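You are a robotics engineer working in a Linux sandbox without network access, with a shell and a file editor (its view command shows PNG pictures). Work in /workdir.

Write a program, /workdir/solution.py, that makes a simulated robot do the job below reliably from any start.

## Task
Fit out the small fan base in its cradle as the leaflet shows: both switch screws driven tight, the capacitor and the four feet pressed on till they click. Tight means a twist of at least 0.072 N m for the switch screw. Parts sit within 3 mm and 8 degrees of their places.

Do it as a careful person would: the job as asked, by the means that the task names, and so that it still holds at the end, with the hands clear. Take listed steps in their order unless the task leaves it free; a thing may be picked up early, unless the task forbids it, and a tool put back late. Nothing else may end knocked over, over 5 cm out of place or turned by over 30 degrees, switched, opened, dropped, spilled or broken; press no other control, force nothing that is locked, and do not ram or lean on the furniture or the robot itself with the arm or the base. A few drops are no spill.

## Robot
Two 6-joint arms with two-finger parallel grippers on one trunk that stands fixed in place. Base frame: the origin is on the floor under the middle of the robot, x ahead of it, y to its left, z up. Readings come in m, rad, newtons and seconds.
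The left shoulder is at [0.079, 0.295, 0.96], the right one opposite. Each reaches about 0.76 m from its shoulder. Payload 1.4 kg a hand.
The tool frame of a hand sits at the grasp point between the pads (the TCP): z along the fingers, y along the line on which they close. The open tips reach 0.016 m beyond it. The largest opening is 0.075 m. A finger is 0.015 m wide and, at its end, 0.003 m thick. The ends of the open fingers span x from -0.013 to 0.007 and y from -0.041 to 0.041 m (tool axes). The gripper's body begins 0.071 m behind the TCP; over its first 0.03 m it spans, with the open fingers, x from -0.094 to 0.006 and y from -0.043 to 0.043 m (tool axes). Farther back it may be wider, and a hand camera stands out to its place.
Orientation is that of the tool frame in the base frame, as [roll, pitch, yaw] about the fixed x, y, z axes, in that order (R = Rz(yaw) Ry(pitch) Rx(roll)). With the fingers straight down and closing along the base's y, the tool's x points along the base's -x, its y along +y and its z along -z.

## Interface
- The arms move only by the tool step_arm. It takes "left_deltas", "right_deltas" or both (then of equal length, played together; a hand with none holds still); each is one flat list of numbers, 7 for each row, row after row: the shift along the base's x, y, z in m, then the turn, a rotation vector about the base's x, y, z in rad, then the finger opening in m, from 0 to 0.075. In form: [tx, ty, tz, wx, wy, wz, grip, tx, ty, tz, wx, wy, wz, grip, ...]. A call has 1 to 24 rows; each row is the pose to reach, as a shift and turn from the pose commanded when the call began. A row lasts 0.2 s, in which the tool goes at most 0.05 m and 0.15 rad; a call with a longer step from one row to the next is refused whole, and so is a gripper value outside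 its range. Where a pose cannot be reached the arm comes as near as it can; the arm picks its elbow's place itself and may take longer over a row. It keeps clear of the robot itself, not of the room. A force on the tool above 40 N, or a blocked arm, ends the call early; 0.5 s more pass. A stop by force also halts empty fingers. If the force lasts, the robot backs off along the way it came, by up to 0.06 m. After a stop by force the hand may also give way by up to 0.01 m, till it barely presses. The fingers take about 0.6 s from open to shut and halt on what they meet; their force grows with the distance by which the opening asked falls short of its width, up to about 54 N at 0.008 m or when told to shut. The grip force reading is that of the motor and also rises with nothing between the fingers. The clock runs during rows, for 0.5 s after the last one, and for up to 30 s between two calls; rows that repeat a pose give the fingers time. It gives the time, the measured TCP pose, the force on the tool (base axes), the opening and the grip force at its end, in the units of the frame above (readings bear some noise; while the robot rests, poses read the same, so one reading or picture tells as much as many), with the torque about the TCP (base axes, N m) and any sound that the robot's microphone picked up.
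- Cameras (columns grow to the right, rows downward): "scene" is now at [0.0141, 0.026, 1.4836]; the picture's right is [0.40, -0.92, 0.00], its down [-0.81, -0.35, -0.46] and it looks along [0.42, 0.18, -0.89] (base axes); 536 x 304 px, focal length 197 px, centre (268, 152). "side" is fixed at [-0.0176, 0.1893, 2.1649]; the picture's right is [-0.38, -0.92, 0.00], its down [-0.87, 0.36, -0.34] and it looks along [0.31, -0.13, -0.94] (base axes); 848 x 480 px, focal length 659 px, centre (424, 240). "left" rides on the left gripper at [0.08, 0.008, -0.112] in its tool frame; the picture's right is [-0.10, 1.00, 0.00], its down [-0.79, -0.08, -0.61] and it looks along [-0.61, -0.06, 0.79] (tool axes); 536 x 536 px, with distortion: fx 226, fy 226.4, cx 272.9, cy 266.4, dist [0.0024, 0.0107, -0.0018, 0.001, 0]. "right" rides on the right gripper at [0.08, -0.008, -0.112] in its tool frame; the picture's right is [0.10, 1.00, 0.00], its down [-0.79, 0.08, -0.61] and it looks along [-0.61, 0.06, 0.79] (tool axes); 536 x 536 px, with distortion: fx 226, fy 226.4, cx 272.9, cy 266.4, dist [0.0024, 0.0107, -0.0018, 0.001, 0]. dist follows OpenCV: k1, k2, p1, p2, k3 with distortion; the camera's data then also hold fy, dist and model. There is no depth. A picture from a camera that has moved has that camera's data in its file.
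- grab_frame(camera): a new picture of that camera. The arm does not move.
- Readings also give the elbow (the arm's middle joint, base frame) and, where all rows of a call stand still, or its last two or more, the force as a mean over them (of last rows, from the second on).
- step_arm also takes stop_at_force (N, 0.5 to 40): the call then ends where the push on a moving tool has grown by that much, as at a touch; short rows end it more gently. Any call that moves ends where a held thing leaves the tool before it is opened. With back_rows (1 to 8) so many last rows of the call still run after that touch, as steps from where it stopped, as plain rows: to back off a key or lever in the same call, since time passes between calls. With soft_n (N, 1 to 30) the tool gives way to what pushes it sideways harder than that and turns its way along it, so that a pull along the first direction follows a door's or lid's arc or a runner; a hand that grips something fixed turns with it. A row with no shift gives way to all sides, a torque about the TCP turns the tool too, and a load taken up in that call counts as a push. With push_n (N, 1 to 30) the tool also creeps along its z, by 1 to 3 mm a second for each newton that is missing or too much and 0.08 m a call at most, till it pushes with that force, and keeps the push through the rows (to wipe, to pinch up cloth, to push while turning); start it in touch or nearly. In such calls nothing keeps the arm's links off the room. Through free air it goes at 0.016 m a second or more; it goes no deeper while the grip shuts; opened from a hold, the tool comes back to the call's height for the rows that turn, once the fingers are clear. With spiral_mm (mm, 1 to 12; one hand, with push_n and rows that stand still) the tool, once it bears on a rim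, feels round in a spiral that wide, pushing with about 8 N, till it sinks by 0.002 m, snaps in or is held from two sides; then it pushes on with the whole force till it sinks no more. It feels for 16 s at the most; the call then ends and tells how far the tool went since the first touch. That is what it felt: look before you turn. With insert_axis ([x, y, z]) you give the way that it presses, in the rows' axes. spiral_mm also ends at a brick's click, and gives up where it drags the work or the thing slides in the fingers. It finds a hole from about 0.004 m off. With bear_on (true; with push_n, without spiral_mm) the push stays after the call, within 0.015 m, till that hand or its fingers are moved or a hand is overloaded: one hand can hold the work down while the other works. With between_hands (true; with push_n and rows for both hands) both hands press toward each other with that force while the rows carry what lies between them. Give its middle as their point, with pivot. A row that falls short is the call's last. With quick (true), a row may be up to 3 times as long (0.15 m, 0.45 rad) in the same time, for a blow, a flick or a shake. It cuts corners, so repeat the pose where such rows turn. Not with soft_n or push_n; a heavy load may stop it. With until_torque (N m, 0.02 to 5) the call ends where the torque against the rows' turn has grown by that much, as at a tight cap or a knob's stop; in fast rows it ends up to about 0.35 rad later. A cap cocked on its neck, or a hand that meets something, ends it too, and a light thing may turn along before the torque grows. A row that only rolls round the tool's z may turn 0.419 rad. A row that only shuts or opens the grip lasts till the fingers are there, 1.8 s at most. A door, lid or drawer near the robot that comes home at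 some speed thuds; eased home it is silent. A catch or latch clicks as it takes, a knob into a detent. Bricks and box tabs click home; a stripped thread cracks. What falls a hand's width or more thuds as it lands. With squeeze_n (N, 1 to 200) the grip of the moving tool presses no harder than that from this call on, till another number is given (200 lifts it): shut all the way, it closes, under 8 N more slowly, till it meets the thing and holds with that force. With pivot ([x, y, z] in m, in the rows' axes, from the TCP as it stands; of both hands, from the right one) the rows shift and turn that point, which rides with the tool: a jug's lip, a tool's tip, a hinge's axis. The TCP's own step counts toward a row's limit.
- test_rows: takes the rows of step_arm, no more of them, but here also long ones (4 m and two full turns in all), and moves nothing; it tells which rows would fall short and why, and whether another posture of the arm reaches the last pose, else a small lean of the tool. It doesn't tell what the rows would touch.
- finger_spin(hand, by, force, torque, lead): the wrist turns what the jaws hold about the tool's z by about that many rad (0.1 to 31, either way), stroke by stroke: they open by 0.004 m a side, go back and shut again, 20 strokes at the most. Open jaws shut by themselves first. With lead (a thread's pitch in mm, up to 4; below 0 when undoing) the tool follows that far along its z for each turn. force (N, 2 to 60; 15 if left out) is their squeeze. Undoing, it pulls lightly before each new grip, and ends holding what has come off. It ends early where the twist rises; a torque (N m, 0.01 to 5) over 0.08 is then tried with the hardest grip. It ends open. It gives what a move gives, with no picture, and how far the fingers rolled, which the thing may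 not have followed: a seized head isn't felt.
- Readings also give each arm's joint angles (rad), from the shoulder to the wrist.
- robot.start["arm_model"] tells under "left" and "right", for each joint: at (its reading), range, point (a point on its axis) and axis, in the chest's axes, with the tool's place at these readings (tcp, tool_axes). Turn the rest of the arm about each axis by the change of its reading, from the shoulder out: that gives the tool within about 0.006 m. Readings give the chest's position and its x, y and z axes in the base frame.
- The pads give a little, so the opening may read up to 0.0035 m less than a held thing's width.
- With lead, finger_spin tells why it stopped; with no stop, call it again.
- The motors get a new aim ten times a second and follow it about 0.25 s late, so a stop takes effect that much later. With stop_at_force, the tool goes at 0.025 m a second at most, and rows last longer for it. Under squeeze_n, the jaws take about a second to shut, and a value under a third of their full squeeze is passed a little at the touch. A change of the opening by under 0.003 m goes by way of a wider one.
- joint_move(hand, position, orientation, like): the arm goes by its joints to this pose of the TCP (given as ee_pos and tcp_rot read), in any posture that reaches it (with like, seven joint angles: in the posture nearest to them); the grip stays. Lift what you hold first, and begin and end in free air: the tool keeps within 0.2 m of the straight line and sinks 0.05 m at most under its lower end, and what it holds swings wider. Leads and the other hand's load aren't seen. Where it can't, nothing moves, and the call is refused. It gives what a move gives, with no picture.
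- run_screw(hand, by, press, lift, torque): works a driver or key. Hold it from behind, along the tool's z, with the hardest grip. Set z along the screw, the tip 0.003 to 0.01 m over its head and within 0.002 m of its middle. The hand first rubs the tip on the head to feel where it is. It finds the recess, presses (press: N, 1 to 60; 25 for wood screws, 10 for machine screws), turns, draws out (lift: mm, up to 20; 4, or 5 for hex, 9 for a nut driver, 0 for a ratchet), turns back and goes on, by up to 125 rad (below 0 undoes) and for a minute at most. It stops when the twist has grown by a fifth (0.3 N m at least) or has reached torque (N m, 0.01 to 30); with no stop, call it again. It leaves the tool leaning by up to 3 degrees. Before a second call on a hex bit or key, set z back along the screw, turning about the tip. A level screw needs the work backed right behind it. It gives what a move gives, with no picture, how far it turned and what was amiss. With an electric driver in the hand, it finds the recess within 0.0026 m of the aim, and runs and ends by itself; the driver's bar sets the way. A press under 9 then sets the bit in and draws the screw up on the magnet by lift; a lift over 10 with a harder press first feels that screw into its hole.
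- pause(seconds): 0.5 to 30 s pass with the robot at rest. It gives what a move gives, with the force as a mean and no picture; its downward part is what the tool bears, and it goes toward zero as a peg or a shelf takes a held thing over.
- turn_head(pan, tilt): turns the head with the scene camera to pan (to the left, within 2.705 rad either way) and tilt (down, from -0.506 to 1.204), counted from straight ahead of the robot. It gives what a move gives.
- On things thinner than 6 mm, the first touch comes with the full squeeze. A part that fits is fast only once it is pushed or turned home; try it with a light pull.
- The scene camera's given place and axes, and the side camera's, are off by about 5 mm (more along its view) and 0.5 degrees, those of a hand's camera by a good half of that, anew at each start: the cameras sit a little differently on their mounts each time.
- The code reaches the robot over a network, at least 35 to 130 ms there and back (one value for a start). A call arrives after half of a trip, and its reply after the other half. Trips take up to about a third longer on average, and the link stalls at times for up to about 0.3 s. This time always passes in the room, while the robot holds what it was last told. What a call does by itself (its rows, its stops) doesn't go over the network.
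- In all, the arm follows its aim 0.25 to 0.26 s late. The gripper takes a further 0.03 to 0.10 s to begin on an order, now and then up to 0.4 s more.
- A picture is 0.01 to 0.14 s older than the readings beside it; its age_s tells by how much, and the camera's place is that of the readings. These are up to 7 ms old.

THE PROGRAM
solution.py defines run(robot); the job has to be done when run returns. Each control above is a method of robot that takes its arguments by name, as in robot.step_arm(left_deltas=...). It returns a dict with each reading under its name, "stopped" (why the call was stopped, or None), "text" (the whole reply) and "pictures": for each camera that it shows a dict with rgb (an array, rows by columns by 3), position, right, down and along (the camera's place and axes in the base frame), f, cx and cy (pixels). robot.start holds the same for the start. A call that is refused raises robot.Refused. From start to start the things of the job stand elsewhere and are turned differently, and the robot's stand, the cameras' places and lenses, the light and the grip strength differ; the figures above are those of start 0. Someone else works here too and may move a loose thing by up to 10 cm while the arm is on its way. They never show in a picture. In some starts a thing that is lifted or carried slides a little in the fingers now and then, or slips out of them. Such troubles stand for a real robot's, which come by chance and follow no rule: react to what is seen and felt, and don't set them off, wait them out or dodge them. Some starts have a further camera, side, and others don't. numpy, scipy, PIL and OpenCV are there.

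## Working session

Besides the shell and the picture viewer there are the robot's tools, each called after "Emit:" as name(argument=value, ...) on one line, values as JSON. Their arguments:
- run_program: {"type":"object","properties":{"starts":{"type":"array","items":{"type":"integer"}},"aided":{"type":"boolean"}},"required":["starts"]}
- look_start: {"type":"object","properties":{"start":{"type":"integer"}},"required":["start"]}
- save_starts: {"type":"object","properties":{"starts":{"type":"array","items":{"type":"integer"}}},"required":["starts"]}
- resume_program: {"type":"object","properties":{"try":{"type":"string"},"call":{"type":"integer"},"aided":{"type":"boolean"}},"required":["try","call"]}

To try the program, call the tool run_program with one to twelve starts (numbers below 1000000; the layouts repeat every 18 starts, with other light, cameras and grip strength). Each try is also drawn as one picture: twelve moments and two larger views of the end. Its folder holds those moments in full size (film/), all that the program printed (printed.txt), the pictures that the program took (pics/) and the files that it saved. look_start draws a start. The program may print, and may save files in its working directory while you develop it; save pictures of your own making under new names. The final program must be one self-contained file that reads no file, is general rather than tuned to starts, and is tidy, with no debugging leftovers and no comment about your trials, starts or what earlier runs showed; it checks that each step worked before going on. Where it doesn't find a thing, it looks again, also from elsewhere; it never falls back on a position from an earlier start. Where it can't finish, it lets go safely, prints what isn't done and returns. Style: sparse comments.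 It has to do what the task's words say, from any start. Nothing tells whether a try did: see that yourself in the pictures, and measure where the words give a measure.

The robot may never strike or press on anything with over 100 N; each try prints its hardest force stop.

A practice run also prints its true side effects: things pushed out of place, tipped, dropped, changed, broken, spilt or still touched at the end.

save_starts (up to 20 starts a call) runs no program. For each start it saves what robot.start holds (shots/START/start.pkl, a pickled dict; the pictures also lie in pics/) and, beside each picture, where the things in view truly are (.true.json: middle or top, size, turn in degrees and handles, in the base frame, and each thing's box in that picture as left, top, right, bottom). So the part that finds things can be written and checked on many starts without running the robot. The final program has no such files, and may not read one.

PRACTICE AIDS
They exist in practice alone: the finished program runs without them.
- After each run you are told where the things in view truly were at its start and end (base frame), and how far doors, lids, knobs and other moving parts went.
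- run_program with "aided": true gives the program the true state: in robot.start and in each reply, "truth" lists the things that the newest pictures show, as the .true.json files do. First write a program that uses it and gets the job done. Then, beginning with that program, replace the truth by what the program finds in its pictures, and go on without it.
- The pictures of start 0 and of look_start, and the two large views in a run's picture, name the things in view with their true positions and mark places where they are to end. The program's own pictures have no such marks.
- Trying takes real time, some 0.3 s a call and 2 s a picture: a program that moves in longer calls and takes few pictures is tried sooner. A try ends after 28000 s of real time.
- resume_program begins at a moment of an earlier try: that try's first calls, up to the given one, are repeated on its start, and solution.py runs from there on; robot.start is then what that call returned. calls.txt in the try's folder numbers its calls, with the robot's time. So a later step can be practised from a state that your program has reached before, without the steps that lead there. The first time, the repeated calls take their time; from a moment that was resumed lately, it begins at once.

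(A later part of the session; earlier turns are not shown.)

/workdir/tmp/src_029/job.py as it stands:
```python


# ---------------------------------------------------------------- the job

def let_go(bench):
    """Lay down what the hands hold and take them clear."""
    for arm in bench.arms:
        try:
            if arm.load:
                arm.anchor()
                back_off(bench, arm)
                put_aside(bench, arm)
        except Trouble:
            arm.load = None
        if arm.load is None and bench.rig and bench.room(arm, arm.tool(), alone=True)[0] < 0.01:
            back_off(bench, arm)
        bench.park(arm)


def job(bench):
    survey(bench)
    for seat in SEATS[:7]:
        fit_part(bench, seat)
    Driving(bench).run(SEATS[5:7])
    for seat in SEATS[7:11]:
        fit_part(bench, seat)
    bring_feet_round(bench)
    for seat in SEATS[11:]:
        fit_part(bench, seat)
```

```bash
cd /workdir && sed -n 28,300p src/handle.py
```

```text
    mask = paint(view, np.zeros(view.odd.shape, np.uint8), thing.shape, T)
    y, x = np.nonzero(cv2.erode(mask, np.ones((3, 3))))
    y, x = y[::1 + len(y) // 300], x[::1 + len(y) // 300]
    ok = ~view.hidden(view.on_level(np.c_[x, y], apply(T, thing.kind.middle)[2])) if len(x) else np.zeros(0, bool)
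    return np.mean((view.odd[y, x] & np.isin(view.colour[y, x], FAMILY[thing.kind.colour]))[ok]) if ok.sum() > 8 else 0.0


def refit(view, thing, prior, spread=()):
    """Fits of a lying thing from starts spread across the line of sight. Without the base in view, the camera's height is in doubt."""
    ray, doubt = unit(thing.at - view.T[:3, 3]), np.array([0.003, 0.003, 0.001 if view.share > 0.6 else 0.002])
    if thing.name == 'screw':
        glint, middle = Glint(view, thing.at, 0.009), pose(None, thing.at)
        turns = (0, -0.15, 0.15, -0.3, 0.3) if len(spread) and thing.rest == 1 else (0,)
        return [glint.match(middle @ flat(0, 0, 0, turn) @ inv(middle) @ thing.T, doubt) for turn in turns]
    side = unit(np.cross(ray, EZ))
    up = np.cross(side, ray)
    starts = [shifted(thing.T, u * side + v * doubt ** 2 * up / (doubt ** 2 @ up ** 2)) for u, v in ((0, 0), *spread)]
    return [fit_edges(thing.shape, T, [view], lying(thing.kind, prior, 0.003, 0.1, doubt[2]), (4, 3, 2, 1.5, 1.5), prior) for T in starts]


def adopt(view, thing, T):
    """A thing on the bench stays at its height, so the rest is the hand's error."""
    sink = pose(None, EZ * (thing.at - apply(T, thing.kind.middle))[2] * (thing.name != 'plate'))
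    thing.T, view.arm.fix = sink @ T, sink @ view.arm.fix


def confirm(bench, view, thing):
    """Correct the thing's pose by a close picture. False: it is not there. None: its place does not show."""
    unhide(view, thing.T)
    if shows(view, thing.shape, thing.T) < (0.25 if thing.name == 'plate' else 0.5):
        return None
    fits = refit(view, thing, thing.T, [*COMPASS[::4] * 0.0025, *COMPASS[1::2] * 0.004])
    if thing.name == 'screw':
        fit = max(fits, key=lambda fit: fit.score)
        ahead = lead(screw_ways([view], apply(fit.T, thing.kind.middle)), fit.T)
        there = fit.share > 0.5 and ahead > -6
        say('confirm screw', 'share %.2f lead %.1f base %.2f' % (fit.share, ahead, view.share), (fit.T - thing.T)[:3, 3] * 1e3, pic=(view, thing.shape, fit.T))
    else:
        sort_colours(bench, view)
        fit, filled = max(((fit, presence(view, thing, fit.T)) for fit in fits), key=lambda f: f[0].score / max(f[0].count, 20) + f[1])
        say('confirm', thing.name, 'share %.2f presence %.2f base %.2f' % (fit.share, filled, view.share), (fit.T - thing.T)[:3, 3] * 1e3, pic=(view, thing.shape, fit.T))
        there = fit.share > 0.6 and filled > 0.2 or fit.share > 0.35 and filled > 0.55
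        if there and fit.share < 0.8 and len(thing.kind.rests) > 1:
            T, at, thing.T = thing.T, thing.at, None
            there = not any(s.rest != thing.rest and math.dist(s.at, at) < 0.02 and s.score > 0.3 and s.share > fit.share + 0.15
                            for s in study(bench, view, [thing.name]))
            thing.T = T
    if there:
        adopt(view, thing, fit.T)
    return bool(there)


def leeway(R, shift, turn):
    """Weights for Arm.settle: what the tool may be off by along and about these axes (mm, mrad)."""
    return block_diag(R.T, R.T) / (np.r_[np.ones(3) * shift, np.ones(3) * turn] * 1e-3)[:, None]


def upright_axes(tool):
    """Axes with z up and y along the line on which the fingers close."""
    return flat(0, 0, 0, math.atan2(-tool[0, 1], tool[1, 1]))[:3, :3]


def finger_room(bench, arm, tools, gap, but):
    return bench.room(arm, tools, hand_balls(round(gap / MM), arm.side), but=but, alone=True)


def way_out(bench, arm, tool, balls, but=None):
    """The direction, in the plane of the pads, in which the hand best backs off from the pose."""
    def merit(d):
        tools = np.array([shifted(tool, d * s) for s in (0.006, 0.012, 0.02, 0.03, 0.045, 0.06)])
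        room = np.minimum(0.012, bench.room(arm, tools, balls, but=but, alone=True))
        return room.mean() + room.min() + 0.003 * d[2] - 0.001 * d @ tool[:3, 2] - 0.02 * np.mean(arm.reach(tools)[1] < 0)

    ways = [tool[:3, :3] @ (math.sin(a), 0, -math.cos(a)) for a in np.radians(np.arange(-90, 91, 10))]
    return max([d for d in ways if d[2] > 0.6] or [EZ], key=merit)


def back_off(bench, arm, but=None, least=0.03):
    """Leave a tight place, until there is room to travel."""
    tool = arm.tool()
    back = way_out(bench, arm, tool, arm.balls(), but)
    path = []
    for s in (0.005, 0.013, 0.02, 0.03, 0.045, 0.06, 0.08):
        q, room = arm.solve(shifted(tool, back * s))
        path.append(q if room > 0 else bench.raised(arm, arm.q, s))
        if s >= least and bench.room(arm, arm.tool(path[-1]), alone=True)[0] > 0.015:
            break
    arm.follow(path, pace=0.5)


def take(bench, move, thing):
    """True if the hand has the thing; if not, the thing's place is known anew."""
    arm, first = move.arm, thing.T
    grip = inv(thing.T) @ move.take
    slack = next((s for s in (0.024, 0.02, 0.016, 0.012) if finger_room(bench, arm, move.take, move.width + s, thing)[0] > 0.004), move.slack)
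    gap = min(move.width + slack, OPEN)
    back = way_out(bench, arm, move.take, hand_balls(round(gap / MM), arm.side), thing)
    above = max(0.006, (apply(thing.T, thing.shape.hull)[:, 2].max() + 0.004 - apply(move.take, (0, 0, 0.016))[2]) / back[2])

    def at(distance):
        return shifted(thing.T @ grip, back * distance)

    def room(*distances):
        return finger_room(bench, arm, [at(s) for s in distances], gap, thing).min()

    def watched(distance):
        view = bench.look(arm)
        unhide(view, thing.T)
        fit = refit(view, thing, first)[0]
        if fit.share > 0.5 and fit.count > 12 and shows(view, thing.shape, thing.T) > 0.25:
            adopt(view, thing, fit.T)
        watched.dbg = (view, thing.shape, thing.T), fit.share, view.share
        return at(distance)

    stops = [0, above, above + 0.018]
    while room(stops[-1]) < 0.012 and len(stops) < 7 and arm.reach(at(stops[-1] + 0.015))[1] > 0:
        stops.append(stops[-1] + 0.015)
    thing.misses.append((arm.name, move.take[:3, :3]))
    if not bench.travel(arm, arm.solve(at(stops[-1]))[0], gap):
        return False
    view = bench.look(arm)
    there = confirm(bench, view, thing)
    if there is None:
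        view = bench.look_at(arm, thing.at, 0.15 + thing.shape.ball[3], show=thing.skin)
        there = view is not None and confirm(bench, view, thing)
        if there is not False:
            if not bench.travel(arm, arm.solve(at(stops[-1]))[0]):
                return False
            bench.look(arm)
    if there is False:
        recover(bench, thing, thing.at, [view] if view else [])
        return False
    if arm.reach(at(0))[1] < 0 or room(0) < move.room - 0.002:
        say('grip no longer fits')
        thing.misses.pop()
        return False
    axes, n = upright_axes(move.take), len(arm.dbg)
    for near, far in reversed(list(zip(stops, stops[1:]))):
        tight = min(room(near, (near + far) / 2) + 0.002, 1 if near else slack / 2) / MM
        if tight < 7:
            arm.settle(lambda: watched(far), leeway(axes, (max(1.2, tight / 2.5), max(1.0, tight / 3.5), 4), 30), tries=6)
        arm.follow([arm.solve(at(s))[0] for s in ((near + far) / 2, near + 0.001)], pace=0.3)
    off = arm.settle(lambda: watched(0), leeway(axes, np.array([1.3, 1.0, 1]) * thing.kind.ease, (35, 70, 40)), tries=10)
    slip = untwist(inv(at(0)) @ arm.tool())
    if off < 3 + move.rough:
        arm.fingers(0)
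    say('take', thing.name, arm.name, 'q2 %.2f slack %.0f room %.0f off %.1f n %d' % (arm.q[2], slack * 1e3, tight, off, len(arm.dbg) - n), slip * 1e3,
        'gap %.1f of %.1f' % (arm.gap * 1e3, move.width * 1e3), 'share %.2f base %.2f' % watched.dbg[1:], pic=watched.dbg[0])
    if not (0.003 if move.rough else move.width - 0.005) < arm.gap < move.width + 0.002:
        arm.fingers(gap)
        arm.follow([arm.solve(at(s))[0] for s in stops[1:]], pace=0.4)
        return False
    thing.held, thing.T, thing.width, arm.load = inv(move.G @ twist(slip * (1, 0, 1, 0, 1, 0))), None, min(move.width, arm.gap + 0.003), thing
    thing.misses = []
    back_off(bench, arm)
    thing.gauged_at = arm.q
    if move.rough:
        gauge_pinched(bench.look(arm))
    elif not gauge(bench.look(arm)) and not thing.doubted:
        move.put, move.rough, thing.doubted = None, True, True
    return True


def in_hand(thing, shifts, turns):
    """How firmly the pads fix the held thing's pose, for fit_edges: the ways it may shift and how far it may turn, in the tool's axes."""
    loose = block_diag(np.eye(3) * 0.0003 ** 2 + sum(np.outer(s, s) for s in shifts), np.diag(np.square(turns)))
    A = adjoint(pose(None, (0, 0, -0.01)) @ thing.held)
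    stiff = A.T @ np.linalg.inv(loose) @ A
    stiff[5, 5] += 1e6 * thing.kind.round
    return stiff


def gauge(view):
    """See how the hand holds what it has taken. Along the line of sight, the grip itself tells more than the picture."""
    thing, P = view.arm.load, view.load
    unhide(view, P)
    across = unit(np.cross(EY, thing.held[:3, 3] - view.arm.lens[:3, 3]))
    starts = [view.tool @ shifted(thing.held, across * s * MM) for s in (0, -2, 2, -4, 4)]
    stiff = in_hand(thing, (across * 0.0015, EY * 0.0005), (0.02, 0.008 + 0.3 * thing.shape.ball[3] * (not thing.kind.round), 0.02 + 0.2 * thing.kind.round))
    fit = best_fit(view, thing.shape, starts, stiff, P)
    say('gauge', 'share %.2f n %d base %.2f' % (fit.share, fit.count, view.share), untwist(inv(view.tool) @ fit.T @ inv(thing.held)) * 1e3, pic=(view, thing.shape, fit.T))
    if fit.share < 0.55:
        pivot, stiff = pose(None, apply(thing.held, thing.kind.middle)), in_hand(thing, (EX * 0.002, EZ * 0.002), (0.02, 0.15, 0.05))
        starts = [view.tool @ pivot @ pose(rot(EY * a)) @ inv(pivot) @ thing.held for a in (-0.9, -0.6, -0.3, 0.3, 0.6, 0.9)]
        other = best_fit(view, thing.shape, starts, stiff, None, (5, 4, 3, 2, 1.5, 1.5))
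        say(' regauge', 'share %.2f n %d' % (other.share, other.count), untwist(inv(view.tool) @ other.T @ inv(thing.held)) * 1e3)
        fit = other if other.share > max(0.65, fit.share + 0.25) else fit
    if fit.share > 0.45:
        thing.held = inv(view.tool) @ fit.T
    return fit.share > 0.45


def gauge_pinched(view):
    """A nipped thing has either stayed as it lay or turned to lie flat between the pads."""
    thing, pivot = view.arm.load, pose(None, (0, 0, 0.012))
    unhide(view, view.load)
    y = thing.held[1, :3]
    axis = thing.held[:3, :3] @ unit(y * ((1, 1, 0) if thing.kind.round and abs(y[2]) < 0.7 else abs(y) == abs(y).max()))
    turn = unit(np.cross(axis, EY)) * math.acos(min(1, axis[1]))
    starts = [pivot @ pose(rot(turn * s)) @ inv(pivot) @ thing.held for s in (1, 0.5, 0)]
    stiff = in_hand(thing, np.eye(3) * 0.0015, (0.08, 0.08, 0.08))
    fit = max((fit_edges(thing.shape, view.tool @ T, [view], stiff, (5, 4, 3, 2, 1.5, 1.5)) for T in starts), key=lambda fit: fit.score)
    say('gauge pinched', 'share %.2f n %d' % (fit.share, fit.count), 'turn', turn * 1e3, untwist(inv(view.tool) @ fit.T @ inv(thing.held)) * 1e3, pic=(view, thing.shape, fit.T))
    thing.held = inv(view.tool) @ fit.T if fit.share > 0.45 else starts[0]


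def watch_load(view):
    """Follow the load if it has clearly slid or swung in the pads."""
    thing, P = view.arm.load, view.load
    unhide(view, P)
    still = fit_edges(thing.shape, P, [view], [1e-4] * 3 + [2e-3] * 3, (1.5, 1.5))
    if still.count > 40 and still.share < 0.7:
        down, pivot = -unit(view.tool[2, :3] * (1, 0, 1)), pose(None, (0, 0, 0.01))
        starts = [shifted(thing.held, down * s * MM) for s in (0, -3, 3, -6, 6)]
        starts += [pivot @ pose(rot(EY * a * min(0.15, 0.004 / thing.shape.ball[3]))) @ inv(pivot) @ thing.held for a in (-1, 1, -2, 2)]
        stiff = in_hand(thing, (down * 0.0025, EX * 0.0008, EZ * 0.0008), (0.02, 0.08, 0.02))
        fit = best_fit(view, thing.shape, [view.tool @ T for T in starts], stiff, P)
        if fit.share > max(0.75, still.share + 0.3):
            say('SLID', 'share %.2f was %.2f n %d' % (fit.share, still.share, fit.count), untwist(inv(view.tool) @ fit.T @ inv(thing.held)) * 1e3, pic=(view, thing.shape, fit.T))
            thing.held = inv(view.tool) @ fit.T
    return view


def release(bench, arm):
    thing = arm.load
    arm.shake([arm.q], [0.6] * 2)
    thing.T, thing.held, arm.load = arm.tool() @ thing.held, None, None
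    slack = next((s for s in (0.016, 0.012, 0.008) if finger_room(bench, arm, arm.tool(), thing.width + s, thing)[0] > 0.0015), 0.005)
    arm.fingers(thing.width + slack)
    back_off(bench, arm, thing)


def set_down(bench, arm, goal, rest):
    thing = arm.load

    def tool(height=0.0):
        return shifted(goal, EZ * height) @ inv(thing.held)

    if not bench.travel(arm, arm.solve(tool(0.025))[0]):
        return False
    arm.follow([arm.solve(tool(0.006))[0]], pace=0.3)
    watch_load(bench.look(arm))
    arm.settle(lambda: tool(0.004), leeway(np.eye(3), (4, 4, 2), (20, 20, 60)), tries=6)
    for _ in range(3):
        before = arm.tool()[2, 3]
        arm.dip(0.005)
        if before - arm.tool()[2, 3] < 0.002 and before < tool(0.005)[2, 3]:
            break
    off = (arm.tool() - tool())[:3, 3]
    release(bench, arm)
    thing.T, thing.rest = shifted(goal, off * (1, 1, 0)), rest
    say('set down', off * 1e3, thing.at, tru(thing.name.split()[-1], thing.at))
    return True


def aim(arm, goal, tip, hover, shift, lean, spin, tries):
    """Hold the tool so that lowering it by the shoulder brings it to the goal; tip is the point that counts."""
    lever = arm.tool()[:3, :3] @ tip
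    moved = np.block([[np.eye(3), np.cross(lever, np.eye(3))], [np.zeros((3, 3)), np.eye(3)]])
    arc = moved @ arm.chain.jacobian(arm.q)[:, 1]
    along = np.eye(6) - np.outer(arc / arc[2] * (1, 1, 0, 1, 1, 1), np.eye(6)[2])
    return arm.settle(goal, leeway(np.eye(3), (shift, shift, 2), (lean, lean, spin)) @ along @ moved, np.eye(6)[2] * hover / 0.002, tries)


def press(arm, tip, forces):
    """Push down harder and harder; True at a click."""
    before = arm.clicks
    for force in forces:
        arm.dip(0.001, force, tip)
        say(' push', force, arm.clicks - before)
        if arm.clicks > before:
            return True
    return False
```

```bash
cd /workdir && cat src/world.py src/job.py src/kinds.py
```

```text
# ---------------------------------------------------------------- the bench

TRUNK = Shape().prism(rect(300, 400, 0, (-20, 0)), 0, 1600, edges='').prism(rect(350, 600), 0, 878, edges='')
for _y in (-300, 300):
    TRUNK.prism(disc(130, (60, _y), 8), 800, 1010, edges='')
TRUNK.done()
LEAFLET = Shape().prism(rect(300, 520, 0, (310, 0)), 0, 260, rect(120, 520, 0, (400, 0)), edges='').done()


class Thing:
    """T: its pose while it lies somewhere. held: its pose in the tool frame while a hand has it."""

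    def __init__(self, name, T, rest):
        self.name, self.kind, self.shape = name, KINDS[name], KINDS[name].shape
        self.T, self.held, self.rest, self.fitted, self.misses, self.doubted = T, None, rest, False, [], False

    @property
    def at(self):
        return apply(self.T, self.kind.middle)

    @property
    def skin(self):
        return apply(self.T, self.shape.skin[::2])


class Bench:
    """What is known to stand where, and the ways round it."""

    def __init__(self, robot):
        self.robot = robot
        self.arms = [Arm(robot, name) for name in HANDS]
        self.arms[0].partner, self.arms[1].partner = self.arms[::-1]
        self.rig, self.things, self.ceiling, self.clutter = None, [], TABLE + 0.16, None
        self.rng, self.learning, self.sighted = np.random.default_rng(0), True, []

    @property
    def base(self):
        return self.rig.base

    def solids(self):
        fixed = [(shape, self.base) for shape in (BASE, CRADLE, LEAFLET)] if self.rig else []
        return fixed + [(t.shape, t.T) for t in self.things if t.T is not None]

    def room(self, arm, tools, balls=None, but=None, alone=False):
        """For each of the tool's poses the least distance of the hand from everything else."""
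        tools, balls = np.reshape(tools, (-1, 4, 4)), arm.balls() if balls is None else balls
        if len(tools) > 120:
            return np.concatenate([self.room(arm, tools[k:k + 120], balls, but, alone) for k in range(0, len(tools), 120)])
        pts, r = balls[:, :3] @ tools[:, :3, :3].transpose(0, 2, 1) + tools[:, None, :3, 3], balls[:, 3]
        if arm is not None:
            pts, r = np.concatenate([pts, arm.wrist_motor(tools)[:, None]], 1), np.r_[r, 0.038]
        d = pts[..., 2] - self.ceiling
        if arm is not None and self.rig:
            # the wall is thinner than the gaps between the balls, so what lies across it has to pass over it
            back = inv(self.base)
            tips = beyond_wall(apply(back, tools[:, :3] @ (0, 0, 0.012, 1)))[:, None]
            across = (beyond_wall(pts @ back[:3, :3].T + back[:3, 3]) * tips < 0) & (abs(tips) > 0.008)
            d[across] = np.minimum(d[across], pts[across, 2] - TABLE - RIM * MM)
        pts, r, d = pts.reshape(-1, 3), np.tile(r, len(tools)), d.ravel()
        solids = [(shape, T) for shape, T in self.solids() if but is None or T is not but.T] + self.sighted + [(TRUNK, np.eye(4))]
        if not alone:
            solids += arm.partner.solids()
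        low, high = pts.min(0), pts.max(0)
        for shape, T in solids:
            middle, within = apply(T, shape.ball[:3]), shape.ball[3] + 0.04
            if np.linalg.norm(middle - middle.clip(low, high)) < within + 0.05:
                near = np.nonzero(np.einsum('ij,ij->i', pts - middle, pts - middle) < (within + r) ** 2)[0]
                if len(near):
                    d[near] = np.minimum(d[near], shape.depth(apply(inv(T), pts[near])))
        if self.clutter is not None:
            near = pts[:, 2] - r < TABLE + 0.09
            d[near] = np.minimum(d[near], self.clutter.distance(pts[near]))
        return (d - r).reshape(len(tools), -1).min(1)

    def free(self, arm, a, b, margin):
        """Whether the joints' straight way keeps the margin; near its ends it may be as tight as they are."""
        way = np.linalg.norm((arm.tool(a) - arm.tool(b))[:3, 3]) + 0.1 * abs(b - a).max()
        slope = 0.3 * way * (abs(b - a)[[0, 4, 5]].max() > 0.02)

        def room(s):
            return self.room(arm, [arm.tool(a + k * (b - a)) for k in s])

        s = np.linspace(0, 1, int(abs(b - a).max() / 0.06) + 3)
        coarse = room(s)

        def needed(s):
            return np.minimum(margin, np.minimum(coarse[0] + np.where(coarse[0] < 0, 0.3 * way, slope) * s, coarse[-1] + slope * (1 - s)) - 0.002)

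        if (coarse < needed(s)).any():
            return False
        tight = s[:-1][np.minimum(coarse[:-1], coarse[1:]) < 0.03]
        between_ = (tight[:, None] + s[1] * np.array([0.25, 0.5, 0.75])).ravel()
        return not len(tight) or (room(between_) >= needed(between_) - 0.003).all()

    def raised(self, arm, q, rise):
        T = arm.tool(q)
        inward = unit(np.r_[arm.root[:2] - T[:2, 3], 0])
        for pull in (0, 0.15, 0.3, 0.6):
            up, room = arm.solve(shifted(T, (EZ + inward * pull) * rise))
            if room > 0:
                return up
        return q

    def way_clear(self, arm, q):
        """The posture and small steps on from it, each to where there is the most room."""
        path = [q]
        while len(path) < 10 and self.room(arm, arm.tool(path[-1]))[0] < 0.028:
            ends = path[-1] + self.rng.normal(0, 1, (80, 6)) * (0.012, 0.02, 0.04, 0.04, 0.04, 0.04)
            ends = ends.clip(np.maximum(arm.chain.lo + FRICTION, LOWEST), arm.chain.hi - FRICTION)
            tools = np.array([arm.tool(p) for end in ends for p in ((path[-1] + end) / 2, end)])
            path.append(ends[(self.room(arm, tools) + 0.1 * tools[:, 2, 3]).reshape(-1, 2).sum(1).argmax()])
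        return path

    def route(self, arm, start, goal, margin=0.025):
        rises = sorted(((a, b) for a in (0, 0.04, 0.08, 0.14) for b in (0, 0.04, 0.08, 0.14)), key=sum)
        for hub in (False, True):
            for a, b in rises:
                way = [self.raised(arm, start, a)] * (a > 0) + [self.raised(arm, goal, b)] * (b > 0) + [goal]
                if hub:
                    middle = (start + goal) / 2
                    way.insert(int(a > 0), np.r_[middle[0], 0.25, 1.3, 1.3, middle[4:]])
                if all(self.free(arm, p, q, margin) for p, q in zip([start] + way, way)):
                    return way
        return None

    def travel(self, arm, goal, grip=None, may_clear=True):
        arm.grip = arm.grip if grip is None else min(grip, OPEN)
        if self.room(arm, arm.tool(goal), alone=True)[0] < 0.001:
            say('goal blocked')
            return False
        for _ in range(2):
            way = self.route(arm, arm.q, goal)
            if way is None and may_clear:
                self.park(arm.partner)
                way = self.route(arm, arm.q, goal)
            if way is None:
                say('winding')
                out, into = self.way_clear(arm, arm.q), self.way_clear(arm, goal)
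                way = next(filter(None, (self.route(arm, out[-1], into[-1], margin) for margin in (0.025, 0.012, 0.004))), None)
                way = way and out[1:] + way + into[-2::-1]
            if way is None:
                return False
            arrived = arm.follow(way)
            arm.fix = np.eye(4)
            if arrived:
                return True
            say('not arrived', (arm.q - goal) * 1e3)
            arm.adrift = True
            if may_clear:
                self.park(arm.partner)
        return False

    def go(self, arm, goal, grip=None):
        if not self.travel(arm, goal, grip):
            raise Trouble('the %s arm does not get where it is sent' % arm.name)

    def park(self, arm):
        away = np.array([0.95 * arm.side * arm.chain.A[0, 2], -0.1, 1.55, 1.2, math.pi / 2, 0])
        if abs(arm.q - away).max() > 0.1:
            self.travel(arm, away, may_clear=False)

    # looking

    def outlooks(self, arm, target, distance, spin=None, tilt=None, show=None, slant=None):
        """Postures from which the arm's camera faces the target, the best first.
        show: points that should not be hidden. slant: the line of sight's angle from upright."""
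        n, u = 2500, self.rng.uniform
        heading = math.atan2(*(target - arm.root)[1::-1]) + u(-0.5, 0.5, n) * (spin is None)
        turn = u(-2.2, 2.2, n) if spin is None else spin + u(-0.3, 0.3, n)
        lean = u(-0.3, 1.0, n) if tilt is None else tilt + u(-0.15, 0.15, n)
        R = Rotation.from_euler('ZYZ', np.c_[heading, -lean, turn]).as_matrix() @ DOWN
        aside, far = u(-0.4, 0.4, n), distance / u(0.4, 1, n)
        ray = np.einsum('nij,nj->ni', R, np.c_[u(-0.42, -0.12, n), aside, np.ones(n)])
        ray /= np.linalg.norm(ray, axis=1)[:, None]
        eyes, tools = target - ray * far[:, None], np.tile(np.eye(4), (n, 1, 1))
        tools[:, :3, :3], tools[:, :3, 3] = R, eyes - R @ arm.lens[:3, 3]
        q, room = arm.reach(tools)
        ok = np.nonzero((room > 0.05) & (ray[:, 2] < -0.3))[0]
        cost = far / distance / -ray[:, 2] if slant is None else far / distance + 6 * (np.arccos(-ray[:, 2]) - slant) ** 2
        cost += aside ** 2 + 0.08 * abs(q - arm.q).max(1)
        ok = ok[np.argsort(cost[ok])][:400]
        if len(ok):
            ok = ok[self.room(arm, tools[ok]) > 0.03][:100]
        if show is not None:
            walls = [(shape, inv(T)) for shape, T in self.solids() + self.sighted if shape.depth(apply(inv(T), [target]))[0] > 0]
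            hid = {}
            for k in ok[:40]:
                load = [(arm.load.shape, inv(tools[k] @ arm.load.held))] if arm.load else []
                hid[k] = np.any([shape.blocks(apply(back, show), apply(back, eyes[k])) for shape, back in walls + load], 0).mean()
            ok = sorted(hid, key=lambda k: cost[k] + 5 * hid[k])
        return [arm.solve(tools[k])[0] for k in ok[:12]]

    def face(self, arm, target, distance, **how):
        for q in self.outlooks(arm, np.asarray(target), distance, **how):
            if self.route(arm, self.way_clear(arm, arm.q)[-1], q) is not None and self.travel(arm, q):
                return True
        return False

    def look_at(self, arm, target, distance, **how):
        return self.look(arm) if self.face(arm, target, distance, **how) else None

    def dress(self, view):
        """Work out where the camera was, by the joints and by the base in the picture, and what may hide things from it."""
        arm = view.arm
        stand, true = arm.links(view.q, view.play)
        tool = stand @ arm.chain.fk(true)
        view.fix = view.earlier
        if view.seen is not None:
            A = adjoint(pose(None, -tool[:3, 3]) @ self.base)
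            stiff = A.T @ np.diag(1 / np.square([0.003] * 3 + [0.008] * 3)) @ A
            now, before = (untwist(inv(self.base) @ T) for T in (tool @ arm.mount() @ view.seen, inv(view.earlier) @ self.base))
            x = np.linalg.solve(view.info / 4 + 3 * stiff, view.info / 4 @ now + 2 * stiff @ before)
            view.fix = self.base @ inv(self.base @ twist(x))
        view.tool = view.fix @ tool
        view.T = view.tool @ arm.mount()
        view.hiders = [(hand_shape(round(view.gap / MM)), view.tool, 0.0012), (hand_shape(round(view.beside[1] / MM)), view.beside[0], 0.003)]
        view.hiders += [(t.shape, t.T, -0.0003 if t.name == 'plate' else 0.0008) for t in self.things if t.T is not None]
        view.load = view.tool @ arm.load.held if arm.load else None
        if arm.load:
            view.hiders.append((arm.load.shape, view.load, 0.0012))

    def look(self, arm):
        view = View(self.robot.grab_frame(camera=arm.name)['pictures'][arm.name])
        view.arm, view.q, view.play, view.gap, view.earlier = arm, arm.q, arm.play, arm.gap, arm.fix
        view.beside, view.seen, view.share = (arm.partner.tool(), arm.partner.gap), None, 0.0
        self.dress(view)
        if len(view.visible(BASE, self.base)) > (150 if self.learning else 60):
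            known = sum(s[0] is arm for s in self.rig.sightings) > 3
            fit = fit_edges(BASE, self.base, [view], [0.006] * 3 + [0.02] * 3, (5, 4, 3, 2, 1.5, 1.5)) if known else None
            if fit is None or fit.share < 0.6:
                search = (42, (-0.1, -0.05, 0, 0.05, 0.1)) if self.learning else (15,)
                guess = view.T @ inv(swing_to_match(BASE, self.base, view, *search)) @ self.base
                other = fit_edges(BASE, guess, [view], [0.02] * 3 + [0.1] * 3, (10, 8, 6, 5, 4, 3, 2, 2, 1.5, 1.5)) if self.learning else \
                    fit_edges(BASE, guess, [view], [0.006] * 3 + [0.02] * 3, (6, 5, 4, 3, 2, 1.5, 1.5), self.base)
                fit = other if fit is None or other.share > fit.share + 0.1 else fit
            view.share = fit.share
            if fit.share > 0.5:
                view.seen, view.info = inv(view.T) @ fit.T, fit.info
                if self.learning:
                    self.rig.add(view, fit)
                self.dress(view)
        arm.fix = view.fix
        view.hiders += [(BASE, self.base, 0), (CRADLE, self.base, 0)]
        return view

    def find_base(self):
        pan, tilt = self.robot.start['head pan, tilt']
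        for turn in (0, 0.4, -0.4, 0.8, -0.8):
            self.robot.turn_head(pan=pan + turn, tilt=tilt)
            view = View(self.robot.grab_frame(camera='scene')['pictures']['scene'])
            hsv = cv2.cvtColor(view.rgb, cv2.COLOR_RGB2HSV)
            teal = (abs(hsv[..., 0] - 92.0) < 9) & (hsv[..., 1] > 90) & (hsv[..., 2] > 30)
            outlines = cv2.findContours(teal.astype(np.uint8), cv2.RETR_EXTERNAL, cv2.CHAIN_APPROX_NONE)[0]
            for outline in sorted(outlines, key=cv2.contourArea, reverse=True)[:3]:
                middle, size, angle = cv2.minAreaRect(view.on_level(outline[:, 0], TABLE + 0.075)[:, :2].astype(np.float32))
                if 0.13 < min(size) < 0.2 and 0.18 < max(size) < 0.25:
                    yaw = math.radians(angle + 90 * (size[0] > size[1]))
                    yaw += math.pi * (np.dot(middle, (math.cos(yaw), math.sin(yaw))) < 0)
                    self.rig = Rig(self.arms, flat(*middle, TABLE, yaw))
                    return
        raise Trouble('the fan base is not in sight')


# ---------------------------------------------------------------- the job

def job(bench):
    survey(bench)
    gather(bench)
    for seat in SEATS[:7]:
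        fit_part(bench, seat)
    Driving(bench).run(SEATS[5:7])
    for seat in SEATS[7:11]:
        fit_part(bench, seat)
    bring_feet_round(bench)
    for seat in SEATS[11:]:
        fit_part(bench, seat)


def let_go(bench, arm):
    """Lay down what the hand holds and take it clear."""
    arm.adrift = True
    if bench.rig and bench.room(arm, arm.tool(), alone=True)[0] < 0.01:
        back_off(bench, arm)
    if arm.load:
        put_aside(bench, arm)
    bench.park(arm)


def run(robot):
    bench = Bench(robot)
    for step in [job] + [functools.partial(let_go, arm=arm) for arm in bench.arms]:
        try:
            step(bench)
        except Exception as trouble:
            print('Stopped:', trouble)
    left = ['fit the ' + seat.name for seat in SEATS if not seat.done]
    left += ['tighten a screw' for seat in SEATS if seat.name == 'screw' and not seat.fast]
    left += ['make the %s click' % seat.name for seat in SEATS if seat.clicks and seat.done and not seat.fast]
    print('Not done: ' + ', '.join(left) if left else 'All parts are fitted.')


# ---------------------------------------------------------------- how the parts look, lie and can be held

BENCH, MAT, GREY, RED, YELLOW, BLUE, GREEN, WOOD, TEAL = range(9)
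# log(red / green) and log(blue / green) of each colour, less those of the bench top
HUES = np.array([[0, 0], [-0.3, 0.09], [-0.085, 0.17], [0.6, 0.2], [0.08, -0.6], [-0.4, 0.65], [-0.45, -0.22], [0.18, -0.1], [-0.8, 0.32]])


class Kind:
    """holds: (middle, closing axis, width, half the size of the faces held, cost). turns: how many turns about z leave it the same."""

    def __init__(self, shape, colour, shade, turns, holds=(), depths=(), tips=()):
        self.shape, self.colour, self.shade, self.holds, self.depths = shape, colour, shade, holds, depths
        self.turns = np.array([flat(0, 0, 0, 2 * math.pi * k / turns) for k in range(turns)])
        self.round, self.mass, self.ease, self.steepest = turns > 4, 0.0, 1.4, 1.0
        self.middle = (shape.hull.max(0) + shape.hull.min(0)) / 2
        self.rests = [self.resting(rot(np.radians(tip))) for tip in ((0, 0, 0), *tips)]
        self.blob, self.give = shape.hull[ConvexHull(shape.hull).vertices], np.array([1.0, 0.015])

    def off_shade(self, shade):
        return max(0, abs(shade - self.shade) - 0.22) if self.colour == GREY else 0

    def resting(self, R):
        at = R @ self.middle
        return pose(R, (-at[0], -at[1], -(self.shape.hull @ R[2]).min()))

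    def grips(self):
        """The tool's poses in the part's frame, with the width held and a cost."""
        found, grid = [], np.array([(u, v) for u in np.linspace(-1, 1, 9) for v in np.linspace(-1, 1, 9)])
        for point, axis, width, size, cost in self.holds:
            balls, hand = hand_balls(round(width + 2), 0), hand_shape(round(width + 2))
            up = EZ if axis[2] == 0 else EY
            along = np.cross(axis, up)
            face = grid * size @ np.array([along, up])
            for angle in np.radians(np.arange(0, 360, 6)):
                z = rot(axis * angle) @ -up
                R = np.c_[np.cross(axis, z), axis, z]
                for aside, depth in ((a, d) for a in (-3, 0.7, 4) for d in self.depths):
                    at = np.array([aside - max(depth, 0) / 3, 0, 16 - depth])
                    inside = pad_overlap((face @ R + at)[:, ::2])
                    G = pose(R, (np.array(point) - R @ at) * MM)
                    if inside.max() > 1.9 and (self.shape.depth(apply(G, balls[:, :3])) - balls[:, 3]).min() > 0.0005 \
                            and hand.depth(apply(inv(G), self.shape.skin)).min() > 0:
                        offset = np.average(face @ along, weights=inside.clip(0))
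                        found.append((G, width * MM, cost + 2.5 * max(0, 1 - inside.max() / 5.5) ** 2 + (offset / 6) ** 2))
        return [np.array(column) for column in zip(*found)]


def flat_holds(point, width, size):
    return [(point, EZ * k, width, size, 1) for k in (-1, 1)]


SIDES = [(90, 0, 0), (0, 90, 0), (180, 0, 0)]
KEY = key_shape()
KEY_HOLDS = [((0, 0, 20.2), EY, 11.7, (6.8, 5.7), 0), ((0, 0, 20.2), EX, 13.7, (5.8, 5.7), 0),
             ((0, 0, 7), EY, 16.2, (10, 5.5), 1), ((0, 0, 7), EX, 20.2, (8, 5.5), 1)]
KEY_TIPS = [(83, 0, 0), (105, 0, 0), (0, 83, 0), (0, 109, 0), (180, 0, 0)]
KINDS = {name + ' key': Kind(KEY, colour, 0, 2, KEY_HOLDS, (-3, -1, 1, 3), KEY_TIPS)
         for name, colour in (('red', RED), ('white', GREY), ('yellow', YELLOW), ('blue', BLUE))}
KINDS.update({
    'switch': Kind(SWITCH, GREY, -0.7, 2, [((0, y, 8), EX, 27.3, (9, 7.6), abs(y) / 40) for y in (0, -19, 19, -38, 38)]
                   + flat_holds((8, 0, 7.8), 15.6, (5, 15)), (-2, 1, 4), [(0, 90, 0), (0, 155, 0)]),
    'screw': Kind(SCREW, GREY, -0.15, 24, [((0, 0, 13.2), EY, 9, (0, 1.1), 0)], (1, 2, 3.5, 5), [(0, 80, 0), (0, 180, 0)]),
    'capacitor': Kind(capacitor_shape(), GREY, 0.1, 2, [((0, 0, 14.5), EX, 24, (15, 0), 0), ((0, 0, 16), EY, 42, (7, 8), 0)],
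                      (-2, 1, 4, 6), [(0, 102, 0)]),
    'terminal': Kind(terminal_shape(), GREEN, 0, 2, [((0, 0, 7), EY, 32, (5.7, 6.8), 0), ((0, 0, 7), EX, 15.9, (13.8, 6.8), 0)]
                     + flat_holds((0, 0, 7.4), 14.8, (5, 13)), (-3, 0, 3), SIDES),
    'weight': Kind(weight_shape(), GREY, -0.6, 2, [((0, 0, 9), EY, 44, (12.8, 9), 0), ((0, 0, 9), EX, 34, (17.8, 9), 0)]
                   + flat_holds((0, 0, 9), 18, (17, 22)), (-5, -2, 2), SIDES[:2]),
    'grommet': Kind(grommet_shape(), GREY, -1.1, 2, [((0, 0, 7.3), EX, 13.3, (11, 7.3), 0), ((0, 0, 7.3), EY, 22, (6.6, 7.3), 0)]
                    + flat_holds((0, 0, 7.3), 14.6, (6.6, 11)), (-4, -2, 0, 3), SIDES),
    'plate': Kind(plate_shape(), GREY, -0.7, 2, [((0, 0, 7.8), EX, 14, (24, 4.6), 0), ((0, 0, 7.8), EY, 48, (7, 4.6), 0.3)], (-2, -0.5, 1, 2.5)),
    'foot': Kind(FOOT, GREY, -0.2, 24, [((0, 0, 16.2), EY, 20, (0, 4.7), 0)], (-2, -0.5, 1, 2.5, 6), [(0, 58.7, 0), (0, 90, 0), (0, 180, 0)]),
    'driver': Kind(DRIVER, YELLOW, 0, 24, [((0, 0, z), EY, 23, (0, 12), 0) for z in (115, 95)], (12,), [(0, 96, 0)]),
    'parts block': Kind(PARTS_BLOCK, WOOD, 0, 2),
    'tool block': Kind(TOOL_BLOCK, WOOD, 0, 4),
})
KINDS['driver'].blob, KINDS['driver'].give = DRIVER.hull[DRIVER.hull[:, 2] > 0.059], np.array([1.0, 0.04])
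KINDS['driver'].rests[0][2, 3] = 0.006
KINDS['plate'].rests[0][2, 3], KINDS['plate'].give = 0.010, np.array([4.0, 0.08])
NUMBER = {'screw': 2, 'foot': 4}
KINDS['screw'].steepest = 0.8
KINDS['screw'].ease, KINDS['foot'].ease, KINDS['plate'].ease = 0.9, 1.1, 1.1
```

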